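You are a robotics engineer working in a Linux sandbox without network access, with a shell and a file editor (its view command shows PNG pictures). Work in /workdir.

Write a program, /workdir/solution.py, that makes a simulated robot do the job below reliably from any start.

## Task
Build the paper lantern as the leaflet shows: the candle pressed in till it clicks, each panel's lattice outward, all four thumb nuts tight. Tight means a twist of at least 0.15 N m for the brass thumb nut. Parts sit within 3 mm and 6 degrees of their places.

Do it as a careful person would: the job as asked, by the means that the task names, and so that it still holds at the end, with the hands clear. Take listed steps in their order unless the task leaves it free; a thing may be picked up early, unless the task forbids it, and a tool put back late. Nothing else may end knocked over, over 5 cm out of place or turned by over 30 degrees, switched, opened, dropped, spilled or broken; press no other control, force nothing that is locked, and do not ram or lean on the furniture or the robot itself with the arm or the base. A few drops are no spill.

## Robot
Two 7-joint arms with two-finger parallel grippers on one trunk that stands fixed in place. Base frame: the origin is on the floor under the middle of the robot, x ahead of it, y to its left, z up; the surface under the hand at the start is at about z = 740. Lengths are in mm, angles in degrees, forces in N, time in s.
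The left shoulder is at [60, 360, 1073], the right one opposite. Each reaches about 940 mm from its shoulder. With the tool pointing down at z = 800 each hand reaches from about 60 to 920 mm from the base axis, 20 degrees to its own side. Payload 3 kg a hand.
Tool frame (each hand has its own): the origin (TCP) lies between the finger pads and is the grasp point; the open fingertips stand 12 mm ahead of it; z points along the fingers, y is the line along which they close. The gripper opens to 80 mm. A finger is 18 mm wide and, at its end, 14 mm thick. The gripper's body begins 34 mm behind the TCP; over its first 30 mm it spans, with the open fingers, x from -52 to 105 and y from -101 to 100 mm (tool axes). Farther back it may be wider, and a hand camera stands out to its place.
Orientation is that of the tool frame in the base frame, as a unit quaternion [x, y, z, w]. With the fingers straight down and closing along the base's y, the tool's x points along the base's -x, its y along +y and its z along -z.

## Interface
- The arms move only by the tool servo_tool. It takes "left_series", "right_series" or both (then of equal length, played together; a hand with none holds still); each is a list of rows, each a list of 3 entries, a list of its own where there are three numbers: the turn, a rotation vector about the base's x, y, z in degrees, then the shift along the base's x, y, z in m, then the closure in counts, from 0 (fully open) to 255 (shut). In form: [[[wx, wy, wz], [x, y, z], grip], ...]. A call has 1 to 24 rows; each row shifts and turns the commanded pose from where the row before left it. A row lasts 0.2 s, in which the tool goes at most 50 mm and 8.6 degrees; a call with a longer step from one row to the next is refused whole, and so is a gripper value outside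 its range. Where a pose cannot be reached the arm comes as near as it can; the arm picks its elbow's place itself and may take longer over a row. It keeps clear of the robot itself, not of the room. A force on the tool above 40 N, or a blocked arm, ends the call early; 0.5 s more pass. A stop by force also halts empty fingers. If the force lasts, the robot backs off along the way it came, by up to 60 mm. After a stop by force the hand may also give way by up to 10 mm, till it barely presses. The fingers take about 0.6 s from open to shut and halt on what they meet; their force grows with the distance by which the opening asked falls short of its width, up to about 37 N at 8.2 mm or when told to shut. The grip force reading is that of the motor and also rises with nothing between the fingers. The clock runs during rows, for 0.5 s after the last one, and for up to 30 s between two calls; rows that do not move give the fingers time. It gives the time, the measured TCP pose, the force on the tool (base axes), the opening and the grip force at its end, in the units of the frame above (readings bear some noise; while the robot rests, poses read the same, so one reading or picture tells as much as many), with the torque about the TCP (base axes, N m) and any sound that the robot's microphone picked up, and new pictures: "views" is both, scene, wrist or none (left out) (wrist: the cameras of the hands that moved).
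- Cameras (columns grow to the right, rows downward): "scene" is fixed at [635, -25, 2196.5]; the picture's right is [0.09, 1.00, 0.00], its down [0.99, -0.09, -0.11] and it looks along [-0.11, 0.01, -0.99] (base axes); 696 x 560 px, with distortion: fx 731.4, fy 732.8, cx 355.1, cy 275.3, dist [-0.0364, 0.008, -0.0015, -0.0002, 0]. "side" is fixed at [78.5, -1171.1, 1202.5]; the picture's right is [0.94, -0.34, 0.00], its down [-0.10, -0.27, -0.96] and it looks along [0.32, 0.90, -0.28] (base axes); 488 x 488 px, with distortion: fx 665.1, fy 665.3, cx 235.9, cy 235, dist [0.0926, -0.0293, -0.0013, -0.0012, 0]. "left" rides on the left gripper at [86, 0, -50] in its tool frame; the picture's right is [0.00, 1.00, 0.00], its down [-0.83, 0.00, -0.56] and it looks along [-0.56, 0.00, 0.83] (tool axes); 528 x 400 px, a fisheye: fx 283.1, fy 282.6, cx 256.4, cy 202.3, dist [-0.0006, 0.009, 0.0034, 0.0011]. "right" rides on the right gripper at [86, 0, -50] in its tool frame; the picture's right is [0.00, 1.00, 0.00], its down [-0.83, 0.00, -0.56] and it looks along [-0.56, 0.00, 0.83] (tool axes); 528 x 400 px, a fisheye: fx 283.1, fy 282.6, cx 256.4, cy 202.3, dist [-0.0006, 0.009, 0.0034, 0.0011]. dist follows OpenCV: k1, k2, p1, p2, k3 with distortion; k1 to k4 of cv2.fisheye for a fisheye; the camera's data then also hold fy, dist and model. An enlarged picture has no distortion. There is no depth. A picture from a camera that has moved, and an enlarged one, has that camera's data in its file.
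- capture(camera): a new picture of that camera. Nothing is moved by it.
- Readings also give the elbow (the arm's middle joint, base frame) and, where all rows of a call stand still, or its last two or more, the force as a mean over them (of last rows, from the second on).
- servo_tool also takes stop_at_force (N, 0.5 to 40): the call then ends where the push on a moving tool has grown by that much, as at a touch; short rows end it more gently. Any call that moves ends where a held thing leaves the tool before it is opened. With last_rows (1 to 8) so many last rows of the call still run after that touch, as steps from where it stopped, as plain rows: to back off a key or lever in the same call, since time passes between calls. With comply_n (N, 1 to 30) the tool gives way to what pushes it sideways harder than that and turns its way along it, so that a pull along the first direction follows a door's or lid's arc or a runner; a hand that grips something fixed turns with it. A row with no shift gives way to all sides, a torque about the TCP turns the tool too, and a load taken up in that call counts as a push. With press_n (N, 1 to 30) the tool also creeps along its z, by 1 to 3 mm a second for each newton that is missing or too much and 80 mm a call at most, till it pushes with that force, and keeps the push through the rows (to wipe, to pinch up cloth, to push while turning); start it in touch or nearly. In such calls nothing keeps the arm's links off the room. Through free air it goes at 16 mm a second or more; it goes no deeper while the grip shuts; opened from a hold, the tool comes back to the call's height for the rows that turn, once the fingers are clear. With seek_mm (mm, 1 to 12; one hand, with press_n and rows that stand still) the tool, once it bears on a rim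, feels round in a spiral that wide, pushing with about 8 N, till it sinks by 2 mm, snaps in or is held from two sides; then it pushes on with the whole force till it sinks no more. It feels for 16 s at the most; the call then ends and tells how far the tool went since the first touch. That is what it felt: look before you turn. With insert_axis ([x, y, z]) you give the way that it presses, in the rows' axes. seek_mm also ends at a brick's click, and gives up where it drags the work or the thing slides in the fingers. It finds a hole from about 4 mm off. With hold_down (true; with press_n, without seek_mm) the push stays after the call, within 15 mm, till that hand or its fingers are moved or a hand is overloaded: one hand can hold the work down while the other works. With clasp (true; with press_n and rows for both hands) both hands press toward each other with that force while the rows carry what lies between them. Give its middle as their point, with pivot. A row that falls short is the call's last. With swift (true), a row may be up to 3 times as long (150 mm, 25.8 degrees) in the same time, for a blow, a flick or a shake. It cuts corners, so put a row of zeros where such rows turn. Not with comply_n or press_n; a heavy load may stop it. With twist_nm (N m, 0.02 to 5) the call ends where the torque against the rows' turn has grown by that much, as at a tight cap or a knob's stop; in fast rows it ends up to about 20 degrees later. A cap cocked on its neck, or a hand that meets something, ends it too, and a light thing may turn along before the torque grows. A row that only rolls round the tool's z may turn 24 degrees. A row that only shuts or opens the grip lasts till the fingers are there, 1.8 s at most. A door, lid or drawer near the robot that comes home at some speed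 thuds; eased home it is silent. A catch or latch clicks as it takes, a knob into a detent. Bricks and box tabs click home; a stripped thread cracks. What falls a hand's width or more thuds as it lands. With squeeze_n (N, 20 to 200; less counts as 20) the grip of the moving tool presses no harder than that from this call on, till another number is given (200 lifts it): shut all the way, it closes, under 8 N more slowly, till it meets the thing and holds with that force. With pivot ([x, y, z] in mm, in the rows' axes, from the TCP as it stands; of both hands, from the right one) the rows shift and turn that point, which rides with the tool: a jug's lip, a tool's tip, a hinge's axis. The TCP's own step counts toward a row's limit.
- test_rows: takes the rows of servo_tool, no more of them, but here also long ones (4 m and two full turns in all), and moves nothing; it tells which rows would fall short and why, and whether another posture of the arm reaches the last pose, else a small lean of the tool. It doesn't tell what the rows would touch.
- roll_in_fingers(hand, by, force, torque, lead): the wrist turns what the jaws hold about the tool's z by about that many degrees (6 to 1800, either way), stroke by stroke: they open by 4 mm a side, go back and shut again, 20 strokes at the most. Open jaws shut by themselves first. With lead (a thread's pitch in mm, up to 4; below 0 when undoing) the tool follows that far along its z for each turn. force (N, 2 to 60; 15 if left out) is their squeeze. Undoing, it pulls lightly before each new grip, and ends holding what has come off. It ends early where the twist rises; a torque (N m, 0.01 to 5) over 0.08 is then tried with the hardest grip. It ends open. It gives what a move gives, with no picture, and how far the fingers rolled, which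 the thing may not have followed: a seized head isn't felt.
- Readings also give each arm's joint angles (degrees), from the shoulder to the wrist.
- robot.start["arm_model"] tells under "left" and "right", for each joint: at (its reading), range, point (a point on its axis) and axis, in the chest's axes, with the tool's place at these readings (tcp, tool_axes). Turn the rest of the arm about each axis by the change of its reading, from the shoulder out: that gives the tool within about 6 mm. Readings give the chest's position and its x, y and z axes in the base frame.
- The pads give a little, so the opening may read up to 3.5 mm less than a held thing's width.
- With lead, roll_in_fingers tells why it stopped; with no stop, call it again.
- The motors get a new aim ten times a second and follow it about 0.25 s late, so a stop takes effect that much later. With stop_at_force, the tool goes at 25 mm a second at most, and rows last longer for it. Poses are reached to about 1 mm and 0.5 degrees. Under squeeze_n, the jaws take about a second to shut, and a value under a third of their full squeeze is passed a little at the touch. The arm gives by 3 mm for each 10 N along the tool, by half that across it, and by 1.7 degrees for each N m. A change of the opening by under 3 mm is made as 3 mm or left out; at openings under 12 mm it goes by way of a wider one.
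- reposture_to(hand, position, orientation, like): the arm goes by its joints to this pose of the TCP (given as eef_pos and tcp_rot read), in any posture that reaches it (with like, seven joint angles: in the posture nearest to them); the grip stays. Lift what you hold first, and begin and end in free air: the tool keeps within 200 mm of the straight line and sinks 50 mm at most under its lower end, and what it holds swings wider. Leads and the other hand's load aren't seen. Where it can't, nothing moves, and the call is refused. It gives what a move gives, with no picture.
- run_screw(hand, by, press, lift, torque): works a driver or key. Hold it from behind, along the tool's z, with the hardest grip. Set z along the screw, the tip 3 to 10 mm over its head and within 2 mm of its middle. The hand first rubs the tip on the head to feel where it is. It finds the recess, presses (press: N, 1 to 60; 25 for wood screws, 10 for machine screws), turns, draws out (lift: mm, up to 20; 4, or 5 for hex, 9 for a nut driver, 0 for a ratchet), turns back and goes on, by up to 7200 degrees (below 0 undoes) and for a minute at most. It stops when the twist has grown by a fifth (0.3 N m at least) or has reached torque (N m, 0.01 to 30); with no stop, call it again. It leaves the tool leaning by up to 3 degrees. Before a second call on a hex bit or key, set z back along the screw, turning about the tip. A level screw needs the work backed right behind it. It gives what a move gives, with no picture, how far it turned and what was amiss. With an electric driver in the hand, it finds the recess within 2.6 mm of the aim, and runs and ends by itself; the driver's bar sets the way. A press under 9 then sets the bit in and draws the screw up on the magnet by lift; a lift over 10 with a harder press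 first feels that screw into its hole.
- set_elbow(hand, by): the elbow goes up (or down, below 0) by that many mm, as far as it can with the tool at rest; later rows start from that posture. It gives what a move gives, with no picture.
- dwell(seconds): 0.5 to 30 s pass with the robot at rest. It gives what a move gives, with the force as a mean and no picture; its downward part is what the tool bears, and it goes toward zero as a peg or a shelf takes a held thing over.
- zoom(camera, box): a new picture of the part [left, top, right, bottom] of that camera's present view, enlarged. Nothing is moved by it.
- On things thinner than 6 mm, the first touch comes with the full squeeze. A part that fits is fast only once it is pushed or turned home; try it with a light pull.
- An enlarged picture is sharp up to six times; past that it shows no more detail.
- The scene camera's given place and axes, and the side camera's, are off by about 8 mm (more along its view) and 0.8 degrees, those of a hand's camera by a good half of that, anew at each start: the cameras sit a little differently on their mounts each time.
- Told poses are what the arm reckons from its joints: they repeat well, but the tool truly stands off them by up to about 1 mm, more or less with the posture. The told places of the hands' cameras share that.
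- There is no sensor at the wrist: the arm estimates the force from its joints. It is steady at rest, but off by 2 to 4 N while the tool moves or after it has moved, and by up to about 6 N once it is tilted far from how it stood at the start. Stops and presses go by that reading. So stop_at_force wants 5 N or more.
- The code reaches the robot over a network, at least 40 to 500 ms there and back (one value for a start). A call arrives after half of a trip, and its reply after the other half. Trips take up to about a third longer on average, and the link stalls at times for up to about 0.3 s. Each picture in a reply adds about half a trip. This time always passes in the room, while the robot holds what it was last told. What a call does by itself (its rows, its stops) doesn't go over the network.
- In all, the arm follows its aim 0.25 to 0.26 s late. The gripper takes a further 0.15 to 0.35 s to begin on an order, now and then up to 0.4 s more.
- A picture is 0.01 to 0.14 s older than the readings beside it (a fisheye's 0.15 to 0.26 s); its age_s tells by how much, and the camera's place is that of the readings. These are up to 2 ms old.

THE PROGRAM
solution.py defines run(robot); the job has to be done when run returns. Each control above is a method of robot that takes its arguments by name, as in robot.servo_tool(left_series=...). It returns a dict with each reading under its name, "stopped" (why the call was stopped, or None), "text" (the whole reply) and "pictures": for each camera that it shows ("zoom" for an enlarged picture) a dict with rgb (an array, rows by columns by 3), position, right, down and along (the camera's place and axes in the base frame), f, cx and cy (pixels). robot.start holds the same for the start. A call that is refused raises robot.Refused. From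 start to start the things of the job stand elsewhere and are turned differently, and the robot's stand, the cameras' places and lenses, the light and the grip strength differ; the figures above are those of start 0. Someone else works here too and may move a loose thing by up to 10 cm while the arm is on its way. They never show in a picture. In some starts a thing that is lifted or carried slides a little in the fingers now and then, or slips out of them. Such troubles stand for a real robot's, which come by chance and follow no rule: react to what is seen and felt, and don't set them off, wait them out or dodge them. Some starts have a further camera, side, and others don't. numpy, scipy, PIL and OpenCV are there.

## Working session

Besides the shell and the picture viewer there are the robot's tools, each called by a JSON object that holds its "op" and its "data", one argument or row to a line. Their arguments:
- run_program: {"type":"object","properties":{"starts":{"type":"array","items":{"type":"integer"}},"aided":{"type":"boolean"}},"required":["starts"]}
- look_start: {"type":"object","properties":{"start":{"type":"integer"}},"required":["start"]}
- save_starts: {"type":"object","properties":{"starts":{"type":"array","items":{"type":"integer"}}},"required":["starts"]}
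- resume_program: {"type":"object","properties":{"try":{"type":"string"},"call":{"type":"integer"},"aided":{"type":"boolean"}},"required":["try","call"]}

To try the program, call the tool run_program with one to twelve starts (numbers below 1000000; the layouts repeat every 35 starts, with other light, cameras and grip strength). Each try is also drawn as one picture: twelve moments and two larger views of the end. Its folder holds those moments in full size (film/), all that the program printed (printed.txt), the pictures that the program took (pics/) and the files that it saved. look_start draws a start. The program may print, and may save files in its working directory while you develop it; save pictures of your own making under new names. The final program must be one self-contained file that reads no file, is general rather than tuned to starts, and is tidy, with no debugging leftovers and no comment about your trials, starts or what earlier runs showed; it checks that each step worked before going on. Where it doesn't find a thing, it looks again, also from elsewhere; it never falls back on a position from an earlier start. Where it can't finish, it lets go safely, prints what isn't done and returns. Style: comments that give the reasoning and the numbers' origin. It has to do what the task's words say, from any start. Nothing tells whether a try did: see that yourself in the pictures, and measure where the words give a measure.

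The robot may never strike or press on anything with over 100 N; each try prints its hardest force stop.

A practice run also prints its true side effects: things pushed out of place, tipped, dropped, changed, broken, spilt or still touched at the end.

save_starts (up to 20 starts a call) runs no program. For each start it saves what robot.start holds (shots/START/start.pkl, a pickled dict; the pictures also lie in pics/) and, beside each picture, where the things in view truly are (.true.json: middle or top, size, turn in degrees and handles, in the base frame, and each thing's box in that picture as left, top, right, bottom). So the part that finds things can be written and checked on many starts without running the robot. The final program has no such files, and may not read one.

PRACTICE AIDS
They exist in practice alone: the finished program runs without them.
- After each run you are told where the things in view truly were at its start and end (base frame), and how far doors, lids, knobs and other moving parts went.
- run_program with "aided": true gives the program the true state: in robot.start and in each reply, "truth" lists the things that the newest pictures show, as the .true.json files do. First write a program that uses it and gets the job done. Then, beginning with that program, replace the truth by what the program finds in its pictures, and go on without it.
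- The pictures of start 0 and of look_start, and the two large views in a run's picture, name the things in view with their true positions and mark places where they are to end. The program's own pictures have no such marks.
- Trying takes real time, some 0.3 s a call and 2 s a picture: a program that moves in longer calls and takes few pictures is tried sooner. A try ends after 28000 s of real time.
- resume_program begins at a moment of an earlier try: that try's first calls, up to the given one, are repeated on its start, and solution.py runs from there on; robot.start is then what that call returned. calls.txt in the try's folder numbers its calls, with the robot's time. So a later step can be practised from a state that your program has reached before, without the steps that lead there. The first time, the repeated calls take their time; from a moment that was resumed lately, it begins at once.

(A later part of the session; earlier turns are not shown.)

{"op": "run_program", "data": {
  "starts": [122,123,124,125,126,127,128,129,130,131,132,133]
}}

```text
start 122: the program ran to its end; ended at 1764 s after 637 calls; force stops 0; side effects: none; picture: runs/066_start122/film.png
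truly, at the start (base frame, mm): lantern base middle [684.0, 74.0, 760.0], turned -92.0 degrees; lantern post middle [601.0, -70.0, 835.0], turned 10.0 degrees; paper panel middle [642.0, 247.0, 812.0], turned -79.0 degrees; lantern post middle [611.0, -129.0, 835.0], turned -80.0 degrees; paper panel middle [686.0, 255.0, 812.0], turned -79.0 degrees; lantern post middle [670.0, -119.0, 835.0], turned 100.0 degrees; paper panel middle [721.0, 262.0, 812.0], turned -79.0 degrees; lantern post middle [660.0, -59.0, 835.0], turned -170.0 degrees; paper panel middle [765.0, 270.0, 812.0], turned -79.0 degrees; lantern top frame middle [682.0, 504.0, 747.0], turned 40.0 degrees; candle middle [738.0, -315.0, 758.0], turned 5.0 degrees; brass thumb nut middle [492.0, 77.0, 748.0], turned -169.0 degrees; brass thumb nut middle [768.0, -227.0, 748.0], turned -59.0 degrees; brass thumb nut middle [552.0, 85.0, 748.0], turned 107.0 degrees; brass thumb nut middle [532.0, -109.0, 748.0], turned -163.0 degrees; post stand middle [635.0, -94.0, 754.0], turned -80.0 degrees
truly, at the end (base frame, mm): lantern base middle [364.0, -145.0, 760.0], turned -57.0 degrees; lantern post middle [347.0, -229.0, 837.0], turned 29.0 degrees; paper panel middle [314.0, -178.0, 834.0], turned -57.0 degrees; lantern post middle [281.0, -128.0, 837.0], turned -60.0 degrees; paper panel middle [396.0, -195.0, 834.0], turned 34.0 degrees; lantern post middle [446.0, -163.0, 837.0], turned 119.0 degrees; paper panel middle [413.0, -113.0, 835.0], turned 124.0 degrees; lantern post middle [381.0, -63.0, 837.0], turned -151.0 degrees; paper panel middle [331.0, -96.0, 835.0], turned -146.0 degrees; lantern top frame middle [364.0, -145.0, 907.0], turned -57.0 degrees; candle middle [364.0, -145.0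, 800.0], turned -57.0 degrees; brass thumb nut middle [347.0, -229.0, 923.0], turned 90.0 degrees; brass thumb nut middle [381.0, -63.0, 923.0], turned -46.0 degrees; brass thumb nut middle [446.0, -163.0, 922.0], turned 120.0 degrees; brass thumb nut middle [281.0, -128.0, 923.0], turned -151.0 degrees
The lantern is built.
real 2498s cpu 168s sim 1764s calls 637

start 123: the program ran to its end; ended at 1759 s after 662 calls; force stops 0; side effects: none; picture: runs/066_start123/film.png
truly, at the start (base frame, mm): lantern base middle [712.0, 142.0, 760.0], turned -86.0 degrees; lantern post middle [728.0, -30.0, 835.0], turned 4.0 degrees; paper panel middle [628.0, 391.0, 812.0], turned -112.0 degrees; lantern post middle [732.0, -90.0, 835.0], turned -86.0 degrees; paper panel middle [669.0, 374.0, 812.0], turned -112.0 degrees; lantern post middle [792.0, -86.0, 835.0], turned 94.0 degrees; paper panel middle [702.0, 361.0, 812.0], turned -112.0 degrees; lantern post middle [788.0, -26.0, 835.0], turned -176.0 degrees; paper panel middle [743.0, 344.0, 812.0], turned -112.0 degrees; lantern top frame middle [632.0, 618.0, 747.0], turned 117.0 degrees; candle middle [903.0, -153.0, 758.0], turned 52.0 degrees; brass thumb nut middle [532.0, 70.0, 748.0], turned -42.0 degrees; brass thumb nut middle [533.0, -35.0, 748.0], turned -102.0 degrees; brass thumb nut middle [653.0, -60.0, 748.0], turned -175.0 degrees; brass thumb nut middle [834.0, -150.0, 748.0], turned -119.0 degrees; panel stand middle [685.0, 368.0, 753.0], turned -112.0 degrees
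truly, at the end (base frame, mm): lantern base middle [429.0, 154.0, 760.0], turned -118.0 degrees; lantern post middle [348.0, 130.0, 837.0], turned -33.0 degrees; paper panel middle [458.0, 207.0, 834.0], turned 153.0 degrees; lantern post middle [453.0, 73.0, 837.0], turned 58.0 degrees; paper panel middle [482.0, 126.0, 834.0], turned 63.0 degrees; lantern post middle [510.0, 179.0, 837.0], turned 148.0 degrees; paper panel middle [401.0, 101.0, 834.0], turned -28.0 degrees; lantern post middle [405.0, 235.0, 837.0], turned -122.0 degrees; paper panel middle [376.0, 183.0, 834.0], turned -118.0 degrees; lantern top frame middle [429.0, 155.0, 907.0], turned 62.0 degrees; candle middle [429.0, 154.0, 800.0], turned 159.0 degrees; brass thumb nut middle [453.0, 73.0, 922.0], turned -98.0 degrees; brass thumb nut middle [510.0, 179.0, 922.0], turned -154.0 degrees; brass thumb nut middle [405.0, 235.0, 922.0], turned -117.0 degrees; brass thumb nut middle [348.0, 130.0, 922.0], turned -61.0 degrees
The lantern is built.
real 2528s cpu 195s sim 1759s calls 662

start 124: the program ran to its end; ended at 1579 s after 629 calls; force stops 0; side effects: none; picture: runs/066_start124/film.png
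truly, at the start (base frame, mm): lantern base middle [775.0, 4.0, 760.0], turned -170.0 degrees; lantern post middle [760.0, -135.0, 835.0], turned -2.0 degrees; paper panel middle [654.0, 212.0, 812.0], turned -86.0 degrees; lantern post middle [758.0, -195.0, 835.0], turned -92.0 degrees; paper panel middle [699.0, 215.0, 812.0], turned -86.0 degrees; lantern post middle [818.0, -197.0, 835.0], turned 88.0 degrees; paper panel middle [734.0, 218.0, 812.0], turned -86.0 degrees; lantern post middle [820.0, -137.0, 835.0], turned 178.0 degrees; paper panel middle [778.0, 221.0, 812.0], turned -86.0 degrees; lantern top frame middle [578.0, 433.0, 747.0], turned 98.0 degrees; candle middle [579.0, -358.0, 758.0], turned -38.0 degrees; brass thumb nut middle [698.0, -158.0, 748.0], turned -146.0 degrees; brass thumb nut middle [752.0, -270.0, 748.0], turned -60.0 degrees; brass thumb nut middle [505.0, 93.0, 748.0], turned -124.0 degrees; brass thumb nut middle [552.0, -239.0, 748.0], turned 154.0 degrees; post stand middle [789.0, -166.0, 754.0], turned -92.0 degrees
truly, at the end (base frame, mm): lantern base middle [450.0, -84.0, 760.0], turned -139.0 degrees; lantern post middle [444.0, -168.0, 837.0], turned 37.0 degrees; paper panel middle [404.0, -123.0, 834.0], turned -48.0 degrees; lantern post middle [366.0, -78.0, 837.0], turned -53.0 degrees; paper panel middle [495.0, -45.0, 834.0], turned 132.0 degrees; lantern post middle [534.0, -90.0, 837.0], turned 127.0 degrees; paper panel middle [489.0, -129.0, 834.0], turned 41.0 degrees; lantern post middle [456.0, 0.0, 837.0], turned -143.0 degrees; paper panel middle [411.0, -39.0, 834.0], turned -138.0 degrees; lantern top frame middle [450.0, -84.0, 907.0], turned 41.0 degrees; candle middle [450.0, -84.0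, 800.0], turned -35.0 degrees; brass thumb nut middle [456.0, 0.0, 922.0], turned -134.0 degrees; brass thumb nut middle [366.0, -78.0, 922.0], turned -39.0 degrees; brass thumb nut middle [534.0, -90.0, 922.0], turned -93.0 degrees; brass thumb nut middle [444.0, -168.0, 922.0], turned -174.0 degrees
The lantern is built.
real 2315s cpu 157s sim 1579s calls 629

start 125: the program ran to its end; ended at 1709 s after 631 calls; force stops 1, the hardest at 40 N; side effects: none; picture: runs/066_start125/film.png
truly, at the start (base frame, mm): lantern base middle [535.0, -128.0, 760.0], turned -49.0 degrees; lantern post middle [769.0, -129.0, 835.0], turned -10.0 degrees; paper panel middle [729.0, 50.0, 812.0], turned -70.0 degrees; lantern post middle [759.0, -188.0, 835.0], turned -100.0 degrees; paper panel middle [771.0, 65.0, 812.0], turned -70.0 degrees; lantern post middle [818.0, -199.0, 835.0], turned 80.0 degrees; paper panel middle [805.0, 78.0, 812.0], turned -70.0 degrees; lantern post middle [828.0, -140.0, 835.0], turned 170.0 degrees; paper panel middle [846.0, 93.0, 812.0], turned -70.0 degrees; lantern top frame middle [662.0, 293.0, 747.0], turned -147.0 degrees; candle middle [691.0, -364.0, 758.0], turned 108.0 degrees; brass thumb nut middle [883.0, -395.0, 748.0], turned 2.0 degrees; brass thumb nut middle [487.0, -335.0, 748.0], turned -162.0 degrees; brass thumb nut middle [722.0, -266.0, 748.0], turned -153.0 degrees; brass thumb nut middle [830.0, -277.0, 748.0], turned -3.0 degrees; post stand middle [794.0, -164.0, 754.0], turned -100.0 degrees
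truly, at the end (base frame, mm): lantern base middle [509.0, -96.0, 760.0], turned -46.0 degrees; lantern post middle [424.0, -94.0, 837.0], turned -50.0 degrees; paper panel middle [466.0, -138.0, 834.0], turned -46.0 degrees; lantern post middle [507.0, -181.0, 837.0], turned 41.0 degrees; paper panel middle [550.0, -140.0, 834.0], turned 44.0 degrees; lantern post middle [593.0, -98.0, 837.0], turned 130.0 degrees; paper panel middle [552.0, -55.0, 834.0], turned 135.0 degrees; lantern post middle [510.0, -12.0, 837.0], turned -140.0 degrees; paper panel middle [467.0, -53.0, 834.0], turned -135.0 degrees; lantern top frame middle [509.0, -95.0, 907.0], turned -136.0 degrees; candle middle [509.0, -96.0, 800.0], turned 148.0 degrees; brass thumb nut middle [424.0, -94.0, 922.0], turned 34.0 degrees; brass thumb nut middle [507.0, -181.0, 923.0], turned 144.0 degrees; brass thumb nut middle [510.0, -12.0, 922.0], turned -109.0 degrees; brass thumb nut middle [593.0, -98.0, 923.0], turned -79.0 degrees
Setback: the fingers met something on their way to the base
The lantern is built.
real 2387s cpu 132s sim 1708s calls 631

start 126: the program ran to its end; ended at 1733 s after 702 calls; force stops 0; side effects: lantern knob2 on the floor; picture: runs/066_start126/film.png
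truly, at the start (base frame, mm): lantern base middle [553.0, 6.0, 760.0], turned 5.0 degrees; lantern post middle [712.0, -58.0, 835.0], turned 22.0 degrees; paper panel middle [660.0, 202.0, 812.0], turned -98.0 degrees; lantern post middle [734.0, -114.0, 835.0], turned -68.0 degrees; paper panel middle [704.0, 196.0, 812.0], turned -98.0 degrees; lantern post middle [790.0, -91.0, 835.0], turned 112.0 degrees; paper panel middle [739.0, 192.0, 812.0], turned -98.0 degrees; lantern post middle [767.0, -36.0, 835.0], turned -158.0 degrees; paper panel middle [783.0, 186.0, 812.0], turned -98.0 degrees; lantern top frame middle [668.0, 401.0, 747.0], turned 145.0 degrees; candle middle [746.0, -244.0, 758.0], turned -170.0 degrees; brass thumb nut middle [639.0, -172.0, 748.0], turned -49.0 degrees; brass thumb nut middle [672.0, -377.0, 748.0], turned 176.0 degrees; brass thumb nut middle [487.0, -332.0, 748.0], turned 13.0 degrees; brass thumb nut middle [545.0, -108.0, 748.0], turned -107.0 degrees; panel stand middle [721.0, 194.0, 753.0], turned -98.0 degrees
truly, at the end (base frame, mm): lantern base middle [465.0, 53.0, 760.0], turned -37.0 degrees; lantern post middle [476.0, -30.0, 837.0], turned 49.0 degrees; paper panel middle [429.0, 5.0, 834.0], turned -37.0 degrees; lantern post middle [381.0, 41.0, 837.0], turned -41.0 degrees; paper panel middle [513.0, 17.0, 834.0], turned 53.0 degrees; lantern post middle [549.0, 65.0, 837.0], turned 143.0 degrees; paper panel middle [500.0, 101.0, 835.0], turned 143.0 degrees; lantern post middle [453.0, 137.0, 837.0], turned -131.0 degrees; paper panel middle [417.0, 89.0, 834.0], turned -126.0 degrees; lantern top frame middle [465.0, 54.0, 907.0], turned 143.0 degrees; candle middle [465.0, 53.0, 800.0],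 turned -58.0 degrees; brass thumb nut middle [381.0, 42.0, 922.0], turned 9.0 degrees; brass thumb nut middle [453.0, 137.0, 922.0], turned -117.0 degrees; brass thumb nut middle [131.0, -285.0, 8.0], turned -82.0 degrees; brass thumb nut middle [476.0, -30.0, 923.0], turned -166.0 degrees
Setback: the nut has slipped from the fingers
Setback: the nut has slipped from the fingers
Giving up: the nut that has fallen is not to be seen
Not done, left to fit: 1 of 4 thumb nuts
real 2363s cpu 216s sim 1733s calls 702

start 127: the program ran to its end; ended at 1761 s after 718 calls; force stops 0; side effects: none; picture: runs/066_start127/film.png
truly, at the start (base frame, mm): lantern base middle [526.0, 4.0, 760.0], turned 76.0 degrees; lantern post middle [663.0, -131.0, 835.0], turned 11.0 degrees; paper panel middle [511.0, 205.0, 812.0], turned -76.0 degrees; lantern post middle [675.0, -190.0, 835.0], turned -79.0 degrees; paper panel middle [554.0, 216.0, 812.0], turned -76.0 degrees; lantern post middle [734.0, -178.0, 835.0], turned 101.0 degrees; paper panel middle [589.0, 224.0, 812.0], turned -76.0 degrees; lantern post middle [722.0, -119.0, 835.0], turned -169.0 degrees; paper panel middle [632.0, 235.0, 812.0], turned -76.0 degrees; lantern top frame middle [583.0, 440.0, 747.0], turned 95.0 degrees; candle middle [668.0, -3.0, 758.0], turned -123.0 degrees; brass thumb nut middle [809.0, -347.0, 748.0], turned -95.0 degrees; brass thumb nut middle [471.0, -203.0, 748.0], turned -15.0 degrees; brass thumb nut middle [527.0, -263.0, 748.0], turned 15.0 degrees; brass thumb nut middle [693.0, -268.0, 748.0], turned -45.0 degrees; post stand middle [699.0, -155.0, 754.0], turned -79.0 degrees
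truly, at the end (base frame, mm): lantern base middle [425.0, -21.0, 760.0], turned 44.0 degrees; lantern post middle [424.0, -105.0, 837.0], turned 40.0 degrees; paper panel middle [382.0, -62.0, 834.0], turned -45.0 degrees; lantern post middle [341.0, -19.0, 837.0], turned -49.0 degrees; paper panel middle [469.0, 21.0, 834.0], turned 134.0 degrees; lantern post middle [510.0, -23.0, 837.0], turned 129.0 degrees; paper panel middle [467.0, -64.0, 834.0], turned 44.0 degrees; lantern post middle [427.0, 64.0, 837.0], turned -140.0 degrees; paper panel middle [384.0, 22.0, 834.0], turned -136.0 degrees; lantern top frame middle [426.0, -21.0, 907.0], turned 44.0 degrees; candle middle [425.0, -21.0, 800.0], turned -68.0 degrees; brass thumb nut middle [427.0, 64.0, 923.0], turned -51.0 degrees; brass thumb nut middle [424.0, -105.0, 922.0], turned -78.0 degrees; brass thumb nut middle [510.0, -23.0, 922.0], turned -46.0 degrees; brass thumb nut middle [341.0, -19.0, 923.0], turned 0.0 degrees
Setback: the base is no longer where it was measured
Setback: the right arm was stopped on its way: stopped in row 5 (right hand): the held thing left the tool; the commanded pose is now the measured one
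The lantern is built.
real 2530s cpu 156s sim 1761s calls 718

start 128: the program ran to its end; ended at 1753 s after 761 calls; force stops 0; side effects: none; picture: runs/066_start128/film.png
truly, at the start (base frame, mm): lantern base middle [748.0, 47.0, 760.0], turned 102.0 degrees; lantern post middle [763.0, -118.0, 835.0], turned 14.0 degrees; paper panel middle [624.0, 221.0, 812.0], turned -75.0 degrees; lantern post middle [777.0, -177.0, 835.0], turned -76.0 degrees; paper panel middle [667.0, 232.0, 812.0], turned -75.0 degrees; lantern post middle [836.0, -163.0, 835.0], turned 104.0 degrees; paper panel middle [702.0, 241.0, 812.0], turned -75.0 degrees; lantern post middle [822.0, -104.0, 835.0], turned -166.0 degrees; paper panel middle [745.0, 253.0, 812.0], turned -75.0 degrees; lantern top frame middle [657.0, 459.0, 747.0], turned -84.0 degrees; candle middle [553.0, -117.0, 758.0], turned -24.0 degrees; brass thumb nut middle [553.0, -178.0, 748.0], turned 7.0 degrees; brass thumb nut middle [663.0, -154.0, 748.0], turned 26.0 degrees; brass thumb nut middle [512.0, -11.0, 748.0], turned -128.0 degrees; brass thumb nut middle [738.0, -267.0, 748.0], turned 81.0 degrees; panel stand middle [684.0, 237.0, 753.0], turned -75.0 degrees
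truly, at the end (base frame, mm): lantern base middle [419.0, 147.0, 760.0], turned 70.0 degrees; lantern post middle [454.0, 70.0, 837.0], turned 66.0 degrees; paper panel middle [398.0, 91.0, 834.0], turned -20.0 degrees; lantern post middle [342.0, 112.0, 837.0], turned -24.0 degrees; paper panel middle [475.0, 126.0, 834.0], turned 70.0 degrees; lantern post middle [496.0, 183.0, 837.0], turned 155.0 degrees; paper panel middle [440.0, 203.0, 834.0], turned 160.0 degrees; lantern post middle [383.0, 224.0, 837.0], turned -114.0 degrees; paper panel middle [363.0, 168.0, 835.0], turned -110.0 degrees; lantern top frame middle [418.0, 148.0, 907.0], turned -110.0 degrees; candle middle [419.0, 147.0, 800.0], turned -20.0 degrees; brass thumb nut middle [342.0, 112.0, 922.0], turned -25.0 degrees; brass thumb nut middle [454.0, 70.0, 923.0], turned -12.0 degrees; brass thumb nut middle [496.0, 183.0, 923.0], turned -176.0 degrees; brass thumb nut middle [383.0, 224.0, 922.0], turned 171.0 degrees
Setback: the panel is not seen in the fingers
Setback: the panel is not seen in the fingers
Setback: the panel is not seen in the fingers
Setback: the panel is not seen in the fingers
Setback: the panel is not seen in the fingers
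Setback: the panel doesn't go into its place
Setback: the frame has slipped from the fingers
The lantern is built.
real 2570s cpu 182s sim 1753s calls 761

start 129: the program ran to its end; ended at 1588 s after 612 calls; force stops 0; side effects: none; picture: runs/066_start129/film.png
truly, at the start (base frame, mm): lantern base middle [520.0, -20.0, 760.0], turned -155.0 degrees; lantern post middle [708.0, -141.0, 835.0], turned -1.0 degrees; paper panel middle [679.0, 125.0, 812.0], turned -88.0 degrees; lantern post middle [707.0, -201.0, 835.0], turned -91.0 degrees; paper panel middle [723.0, 126.0, 812.0], turned -88.0 degrees; lantern post middle [767.0, -202.0, 835.0], turned 89.0 degrees; paper panel middle [759.0, 127.0, 812.0], turned -88.0 degrees; lantern post middle [768.0, -142.0, 835.0], turned 179.0 degrees; paper panel middle [803.0, 129.0, 812.0], turned -88.0 degrees; lantern top frame middle [705.0, 346.0, 747.0], turned 30.0 degrees; candle middle [621.0, -273.0, 758.0], turned -13.0 degrees; brass thumb nut middle [430.0, -338.0, 748.0], turned 112.0 degrees; brass thumb nut middle [495.0, -159.0, 748.0], turned -121.0 degrees; brass thumb nut middle [686.0, -265.0, 748.0], turned 67.0 degrees; brass thumb nut middle [672.0, -392.0, 748.0], turned -115.0 degrees; post stand middle [737.0, -172.0, 754.0], turned -91.0 degrees
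truly, at the end (base frame, mm): lantern base middle [480.0, 24.0, 760.0], turned -129.0 degrees; lantern post middle [488.0, -61.0, 837.0], turned 46.0 degrees; paper panel middle [441.0, -23.0, 834.0], turned -39.0 degrees; lantern post middle [395.0, 15.0, 837.0], turned -43.0 degrees; paper panel middle [526.0, -14.0, 834.0], turned 51.0 degrees; lantern post middle [564.0, 32.0, 837.0], turned 136.0 degrees; paper panel middle [517.0, 70.0, 834.0], turned 141.0 degrees; lantern post middle [471.0, 108.0, 837.0], turned -133.0 degrees; paper panel middle [433.0, 62.0, 834.0], turned -129.0 degrees; lantern top frame middle [480.0, 24.0, 907.0], turned -39.0 degrees; candle middle [480.0, 24.0, 800.0], turned 34.0 degrees; brass thumb nut middle [471.0, 108.0, 922.0], turned 141.0 degrees; brass thumb nut middle [488.0, -61.0, 923.0], turned -88.0 degrees; brass thumb nut middle [564.0, 32.0, 923.0], turned 99.0 degrees; brass thumb nut middle [395.0, 15.0, 922.0], turned -89.0 degrees
The lantern is built.
real 2231s cpu 112s sim 1588s calls 612

start 130: the program ran to its end; ended at 1879 s after 695 calls; force stops 0; side effects: none; picture: runs/066_start130/film.png
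truly, at the start (base frame, mm): lantern base middle [714.0, -30.0, 760.0], turned 92.0 degrees; lantern post middle [786.0, -188.0, 835.0], turned 6.0 degrees; paper panel middle [644.0, 151.0, 812.0], turned -59.0 degrees; lantern post middle [792.0, -248.0, 835.0], turned -84.0 degrees; paper panel middle [682.0, 174.0, 812.0], turned -59.0 degrees; lantern post middle [852.0, -242.0, 835.0], turned 96.0 degrees; paper panel middle [712.0, 193.0, 812.0], turned -59.0 degrees; lantern post middle [846.0, -182.0, 835.0], turned -174.0 degrees; paper panel middle [750.0, 216.0, 812.0], turned -59.0 degrees; lantern top frame middle [783.0, 381.0, 747.0], turned 90.0 degrees; candle middle [840.0, -101.0, 758.0], turned -167.0 degrees; brass thumb nut middle [544.0, -256.0, 748.0], turned 176.0 degrees; brass thumb nut middle [661.0, -382.0, 748.0], turned 65.0 degrees; brass thumb nut middle [786.0, -362.0, 748.0], turned 31.0 degrees; brass thumb nut middle [510.0, -93.0, 748.0], turned 40.0 degrees; panel stand middle [697.0, 183.0, 753.0], turned -59.0 degrees
truly, at the end (base frame, mm): lantern base middle [455.0, 78.0, 760.0], turned 54.0 degrees; lantern post middle [468.0, -6.0, 837.0], turned 50.0 degrees; paper panel middle [420.0, 29.0, 835.0], turned -36.0 degrees; lantern post middle [371.0, 65.0, 837.0], turned -40.0 degrees; paper panel middle [503.0, 42.0, 835.0], turned 54.0 degrees; lantern post middle [539.0, 91.0, 837.0], turned 139.0 degrees; paper panel middle [490.0, 126.0, 834.0], turned 144.0 degrees; lantern post middle [442.0, 162.0, 837.0], turned -130.0 degrees; paper panel middle [407.0, 113.0, 834.0], turned -126.0 degrees; lantern top frame middle [455.0, 79.0, 907.0], turned 54.0 degrees; candle middle [455.0, 78.0, 800.0], turned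 -6.0 degrees; brass thumb nut middle [371.0, 65.0, 922.0], turned -125.0 degrees; brass thumb nut middle [442.0, 162.0, 922.0], turned 136.0 degrees; brass thumb nut middle [468.0, -6.0, 923.0], turned -13.0 degrees; brass thumb nut middle [539.0, 91.0, 923.0], turned -32.0 degrees
Setback: the candle has been moved
The lantern is built.
real 2585s cpu 129s sim 1879s calls 695

start 131: the program ran to its end; ended at 1814 s after 733 calls; force stops 0; side effects: none; picture: runs/066_start131/film.png
truly, at the start (base frame, mm): lantern base middle [713.0, -16.0, 760.0], turned 101.0 degrees; lantern post middle [590.0, -170.0, 835.0], turned -18.0 degrees; paper panel middle [523.0, 163.0, 812.0], turned -63.0 degrees; lantern post middle [571.0, -226.0, 835.0], turned -108.0 degrees; paper panel middle [563.0, 183.0, 812.0], turned -63.0 degrees; lantern post middle [628.0, -245.0, 835.0], turned 72.0 degrees; paper panel middle [595.0, 199.0, 812.0], turned -63.0 degrees; lantern post middle [647.0, -188.0, 835.0], turned 162.0 degrees; paper panel middle [634.0, 218.0, 812.0], turned -63.0 degrees; lantern top frame middle [687.0, 430.0, 747.0], turned -172.0 degrees; candle middle [701.0, -333.0, 758.0], turned -97.0 degrees; brass thumb nut middle [494.0, -228.0, 748.0], turned 165.0 degrees; brass thumb nut middle [574.0, -383.0, 748.0], turned -142.0 degrees; brass thumb nut middle [746.0, -134.0, 748.0], turned -167.0 degrees; brass thumb nut middle [477.0, -52.0, 748.0], turned -171.0 degrees; panel stand middle [579.0, 191.0, 753.0], turned -63.0 degrees
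truly, at the end (base frame, mm): lantern base middle [425.0, -44.0, 760.0], turned 132.0 degrees; lantern post middle [340.0, -39.0, 837.0], turned -52.0 degrees; paper panel middle [380.0, -84.0, 834.0], turned -48.0 degrees; lantern post middle [430.0, 40.0, 837.0], turned -143.0 degrees; paper panel middle [465.0, -89.0, 834.0], turned 42.0 degrees; lantern post middle [420.0, -129.0, 837.0], turned 38.0 degrees; paper panel middle [470.0, -4.0, 834.0], turned 132.0 degrees; lantern post middle [509.0, -49.0, 837.0], turned 128.0 degrees; paper panel middle [385.0, 0.0, 834.0], turned -138.0 degrees; lantern top frame middle [423.0, -44.0, 907.0], turned 132.0 degrees; candle middle [425.0, -44.0, 800.0], turned -58.0 degrees; brass thumb nut middle [430.0, 40.0, 922.0], turned -171.0 degrees; brass thumb nut middle [420.0, -129.0, 922.0], turned -135.0 degrees; brass thumb nut middle [340.0, -39.0, 922.0], turned -153.0 degrees; brass thumb nut middle [509.0, -49.0, 922.0], turned 141.0 degrees
Setback: the left arm was stopped on its way: stopped in row 5 (left hand): the held thing left the tool; the commanded pose is now the measured one
Setback: the nut has slipped from the fingers
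The lantern is built.
real 2723s cpu 305s sim 1814s calls 733

start 132: the program ran to its end; ended at 1951 s after 700 calls; force stops 0; side effects: none; picture: runs/066_start132/film.png
truly, at the start (base frame, mm): lantern base middle [775.0, 94.0, 760.0], turned 66.0 degrees; lantern post middle [763.0, -54.0, 835.0], turned 6.0 degrees; paper panel middle [713.0, 283.0, 812.0], turned -87.0 degrees; lantern post middle [769.0, -114.0, 835.0], turned -84.0 degrees; paper panel middle [758.0, 285.0, 812.0], turned -87.0 degrees; lantern post middle [829.0, -108.0, 835.0], turned 96.0 degrees; paper panel middle [793.0, 287.0, 812.0], turned -87.0 degrees; lantern post middle [823.0, -48.0, 835.0], turned -174.0 degrees; paper panel middle [838.0, 289.0, 812.0], turned -87.0 degrees; lantern top frame middle [714.0, 502.0, 747.0], turned -148.0 degrees; candle middle [606.0, 242.0, 758.0], turned 74.0 degrees; brass thumb nut middle [630.0, -80.0, 748.0], turned 177.0 degrees; brass thumb nut middle [581.0, -80.0, 748.0], turned 102.0 degrees; brass thumb nut middle [715.0, -195.0, 748.0], turned 98.0 degrees; brass thumb nut middle [604.0, 67.0, 748.0], turned 88.0 degrees; panel stand middle [775.0, 286.0, 753.0], turned -87.0 degrees
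truly, at the end (base frame, mm): lantern base middle [465.0, 83.0, 760.0], turned 56.0 degrees; lantern post middle [481.0, -1.0, 837.0], turned 52.0 degrees; paper panel middle [432.0, 33.0, 835.0], turned -33.0 degrees; lantern post middle [382.0, 66.0, 837.0], turned -38.0 degrees; paper panel middle [514.0, 49.0, 834.0], turned 57.0 degrees; lantern post middle [548.0, 99.0, 838.0], turned 142.0 degrees; paper panel middle [498.0, 132.0, 835.0], turned 147.0 degrees; lantern post middle [448.0, 166.0, 837.0], turned -128.0 degrees; paper panel middle [415.0, 116.0, 834.0], turned -123.0 degrees; lantern top frame middle [466.0, 83.0, 907.0], turned 146.0 degrees; candle middle [465.0, 83.0, 800.0], turned 57.0 degrees; brass thumb nut middle [381.0, 66.0, 922.0], turned 161.0 degrees; brass thumb nut middle [448.0, 166.0, 923.0], turned 60.0 degrees; brass thumb nut middle [481.0, -1.0, 923.0], turned 58.0 degrees; brass thumb nut middle [547.0, 100.0, 923.0], turned 55.0 degrees
Setback: the left arm was stopped on its way: stopped in row 5 (left hand): the held thing left the tool; the commanded pose is now the measured one
The lantern is built.
real 2695s cpu 232s sim 1951s calls 700

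start 133: the program ran to its end; ended at 301 s after 132 calls; force stops 0; side effects: none; picture: runs/066_start133/film.png
truly, at the start (base frame, mm): lantern base middle [617.0, -43.0, 760.0], turned -14.0 degrees; lantern post middle [757.0, -161.0, 835.0], turned 6.0 degrees; paper panel middle [665.0, 127.0, 812.0], turned -52.0 degrees; lantern post middle [764.0, -220.0, 835.0], turned -84.0 degrees; paper panel middle [700.0, 155.0, 812.0], turned -52.0 degrees; lantern post middle [823.0, -214.0, 835.0], turned 96.0 degrees; paper panel middle [728.0, 177.0, 812.0], turned -52.0 degrees; lantern post middle [817.0, -155.0, 835.0], turned -174.0 degrees; paper panel middle [763.0, 204.0, 812.0], turned -52.0 degrees; lantern top frame middle [751.0, 424.0, 747.0], turned -174.0 degrees; candle middle [659.0, -254.0, 758.0], turned 143.0 degrees; brass thumb nut middle [885.0, -249.0, 748.0], turned -13.0 degrees; brass thumb nut middle [888.0, -67.0, 748.0], turned -129.0 degrees; brass thumb nut middle [523.0, -444.0, 748.0], turned -159.0 degrees; brass thumb nut middle [701.0, -332.0, 748.0], turned -165.0 degrees; post stand middle [790.0, -188.0, 754.0], turned -84.0 degrees
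truly, at the end (base frame, mm): lantern base middle [617.0, -43.0, 760.0], turned -14.0 degrees; lantern post middle [757.0, -161.0, 835.0], turned 6.0 degrees; paper panel middle [665.0, 127.0, 812.0], turned -52.0 degrees; lantern post middle [764.0, -220.0, 835.0], turned -84.0 degrees; paper panel middle [700.0, 155.0, 812.0], turned -52.0 degrees; lantern post middle [823.0, -214.0, 835.0], turned 96.0 degrees; paper panel middle [728.0, 177.0, 812.0], turned -52.0 degrees; lantern post middle [817.0, -155.0, 835.0], turned -174.0 degrees; paper panel middle [763.0, 204.0, 812.0], turned -52.0 degrees; lantern top frame middle [751.0, 424.0, 747.0], turned -174.0 degrees; candle middle [659.0, -254.0, 758.0], turned 143.0 degrees; brass thumb nut middle [885.0, -249.0, 748.0], turned -13.0 degrees; brass thumb nut middle [888.0, -67.0, 748.0], turned -129.0 degrees; brass thumb nut middle [523.0, -444.0, 748.0], turned -159.0 degrees; brass thumb nut middle [701.0, -332.0, 748.0], turned -165.0 degrees
Setback: the right camera's views don't agree
Setback: the right camera's views don't agree
Setback: the right camera's views don't agree
Giving up: a step failed again and again
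Not done, left to fit: 1 of 1 candle, 4 of 4 posts, 4 of 4 panels, 1 of 1 top frame, 4 of 4 thumb nuts
real 272s cpu 14s sim 301s calls 132
```

```bash
cd /workdir && ls && wc -l src/* && cat runs/066_start133/log.txt | cut -c1-220 | head -80
```

```text
build.py
cam.py
dev.py
devlayer.py
e1.py
e10.py
e11.py
e12.py
e13.py
e2.py
e20.py
e21.py
e22.py
e23.py
e24.py
e3.py
e4.py
e5.py
e6.py
e7.py
e8.py
e9.py
ed.py
exp.py
explib.py
go.sh
leaf.pkl
lg.sh
lib0.py
m.png
mont.py
o1.txt
pics
runs
shots
solution.py
src
src_ctx10
src_ctx11
src_ctx12
src_ctx13
src_ctx14
src_ctx15
src_ctx5
src_ctx7
src_ctx8
src_ctx9
st.sh
start0
sv.py
t1.py
t_acc.py
t_acs.py
t_cl.py
t_cov.py
t_cs.py
t_d2.py
t_d3.py
t_d4.py
t_dbg.py
t_e.py
t_fd.py
t_fing.py
t_fing2.py
t_fl.py
t_h.py
t_lat.py
t_lat2.py
t_lat3.py
t_lay.py
t_leaf.py
t_lo.py
t_mc.py
t_n.py
t_nut.py
t_pan.py
t_plan.py
t_reach.py
t_srch.py
t_st.py
t_survey.py
t_sv.py
t_x.py
truth.py
tw.py
view
x_resume.py
x_survey.py
   229 src/a_geometry.py
   153 src/b_camera.py
   328 src/c_vision.py
   259 src/d_arm.py
   214 src/e_plan.py
   417 src/f_bench.py
   643 src/g_job.py
   192 src/h_flat.py
   354 src/i_lantern.py
  2789 total
   0      0 > survey 
  14     25   search base(605.9 -42.1 740.0|-13.3 0.0 0.0) 0.74
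  14     25   fit 3 base:0.48 | base(-2.0 2.3 0.0|0.0 0.0 0.0) f14_0
  14     25   fit 3 base:0.86 | base(-2.2 -1.0 0.4|0.2 0.0 0.0) 
  14     25   > view_fingertips  left
  17     33     fit 1 fingertips:1.00 | camera(0.0 5.3 7.5|0.2 -0.1 -0.0) 
  17     33   > calibrate  left
  27     53     fit 5 base:0.98 | base(11.9 2.6 0.0|-0.4 0.0 0.0) camera(0.5 -0.9 0.4|0.1 -0.3 -0.6) 
  27     53     fit 1 fingertips:1.00 | camera(0.1 -0.0 -0.0|0.0 0.0 -0.0) 
  27     53     fit 5 base:0.97 | base(0.0 -0.0 0.0|-0.0 0.0 0.0) camera(0.0 -0.0 0.0|0.0 -0.0 -0.0) 
  27     53     fit 1 fingertips:1.00 | camera(0.0 -0.0 0.0|-0.0 0.0 0.0) 
  30     68   reposture left (400.0 560.0 1120.0|180.0 0.0 180.0) => None
  30     68   > view_fingertips  right
  33     74     fit 1 fingertips:0.89 | camera(0.4 1.2 5.2|0.3 -0.2 -0.0) 
  33     74   > calibrate  right
  43     94     fit 5 base:0.41 | base(2.3 -0.3 0.0|0.6 0.0 0.0) camera(0.6 -2.7 1.4|-0.4 -0.6 -1.8) f43_1
  43     94     fit 1 fingertips:0.83 | camera(-0.0 -0.3 0.5|-0.0 0.0 0.0) 
  43     94     fit 5 base:0.51 | base(-0.7 -0.3 0.0|0.5 0.0 0.0) camera(-0.1 -0.1 0.1|-0.1 -0.0 -0.1) f43_2
  43     94     fit 1 fingertips:0.86 | camera(-0.0 -0.1 0.1|0.0 0.0 -0.0) 
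  43     94     !! calibrate the right camera's views don't agree
  43     94 > survey 
  57    123   search base(613.0 -42.1 740.0|-13.3 0.0 0.0) 0.72
  57    123   fit 3 base:0.85 | base(-6.4 0.1 0.5|-0.2 0.0 0.0) 
  57    123   > view_fingertips  left
  60    130     fit 1 fingertips:1.00 | camera(0.1 5.3 7.6|0.2 -0.1 -0.0) 
  60    130   > calibrate  left
  70    150     fit 5 base:0.97 | base(9.2 -0.2 0.0|0.1 0.0 0.0) camera(0.4 -0.9 0.4|0.1 -0.2 -0.6) 
  70    150     fit 1 fingertips:1.00 | camera(0.1 -0.0 -0.0|-0.0 0.0 0.0) 
  70    150     fit 5 base:0.97 | base(0.0 -0.0 0.0|-0.0 0.0 0.0) camera(0.0 -0.0 0.0|0.0 -0.0 -0.0) 
  70    150     fit 1 fingertips:1.00 | camera(0.0 -0.0 -0.0|0.0 0.0 -0.0) 
  73    165   reposture left (400.0 560.0 1120.0|180.0 0.0 180.0) => None
  73    165   > view_fingertips  right
  76    170     fit 1 fingertips:0.89 | camera(0.6 1.2 5.2|0.4 -0.2 -0.0) 
  76    170   > calibrate  right
  86    190     fit 5 base:0.41 | base(2.3 0.3 0.0|-0.1 0.0 0.0) camera(0.4 -2.8 1.5|-0.5 -0.6 -1.9) f86_3
  86    190     fit 1 fingertips:0.78 | camera(-0.1 -0.3 0.6|0.0 0.0 0.0) 
  86    190     fit 5 base:0.46 | base(-0.2 -0.2 0.0|-0.1 0.0 0.0) camera(0.3 -0.1 0.0|0.2 -0.1 -0.0) f86_4
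  86    190     fit 1 fingertips:0.78 | camera(0.1 0.0 -0.1|-0.0 0.0 0.0) 
  86    190     !! calibrate the right camera's views don't agree
  86    190 > survey 
 100    220   search base(612.9 -42.0 740.0|-13.3 0.0 0.0) 0.73
 100    220   fit 3 base:0.86 | base(-5.6 -0.2 0.7|-0.3 0.0 0.0) 
 100    220   > view_fingertips  left
 103    227     fit 1 fingertips:1.00 | camera(0.0 5.4 7.6|0.2 -0.1 -0.0) 
 103    227   > calibrate  left
 113    247     fit 5 base:0.97 | base(8.4 -0.1 0.0|0.2 0.0 0.0) camera(0.5 -0.9 0.4|0.1 -0.3 -0.6) 
 113    247     fit 1 fingertips:1.00 | camera(0.1 -0.0 -0.0|0.0 0.0 0.0) 
 113    247     fit 5 base:0.97 | base(-0.0 -0.0 0.0|-0.0 0.0 0.0) camera(0.0 -0.0 0.0|-0.0 -0.0 -0.0) 
 113    247     fit 1 fingertips:1.00 | camera(0.0 0.0 0.0|0.0 0.0 0.0) 
 116    261   reposture left (400.0 560.0 1120.0|180.0 0.0 180.0) => None
 116    261   > view_fingertips  right
 119    267     fit 1 fingertips:0.83 | camera(0.7 1.2 5.1|0.4 -0.3 -0.0) 
 119    267   > calibrate  right
 129    287     fit 5 base:0.40 | base(2.6 -0.2 0.0|0.1 0.0 0.0) camera(0.6 -2.5 1.3|-0.2 -0.5 -1.7) f129_5
 129    287     fit 1 fingertips:0.86 | camera(-0.0 -0.2 0.3|0.0 0.0 -0.0) 
 129    287     fit 5 base:0.43 | base(-0.1 0.0 0.0|-0.2 0.0 0.0) camera(0.1 -0.0 0.0|0.1 -0.0 -0.0) f129_6
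 129    287     fit 1 fingertips:0.89 | camera(0.0 0.1 -0.1|0.0 0.0 -0.0) 
 129    287     !! calibrate the right camera's views don't agree
 132    301 reposture right (400.0 -560.0 1120.0|180.0 0.0 180.0) => None
 132    301 end base(617.9 -43.8 740.0|-13.6 0.0 0.0)
 132    301 mount (0.7 1.2 5.1|0.4 -0.3 -0.0)
 132    301 mount (0.6 4.4 8.0|0.2 -0.4 -0.6)
```

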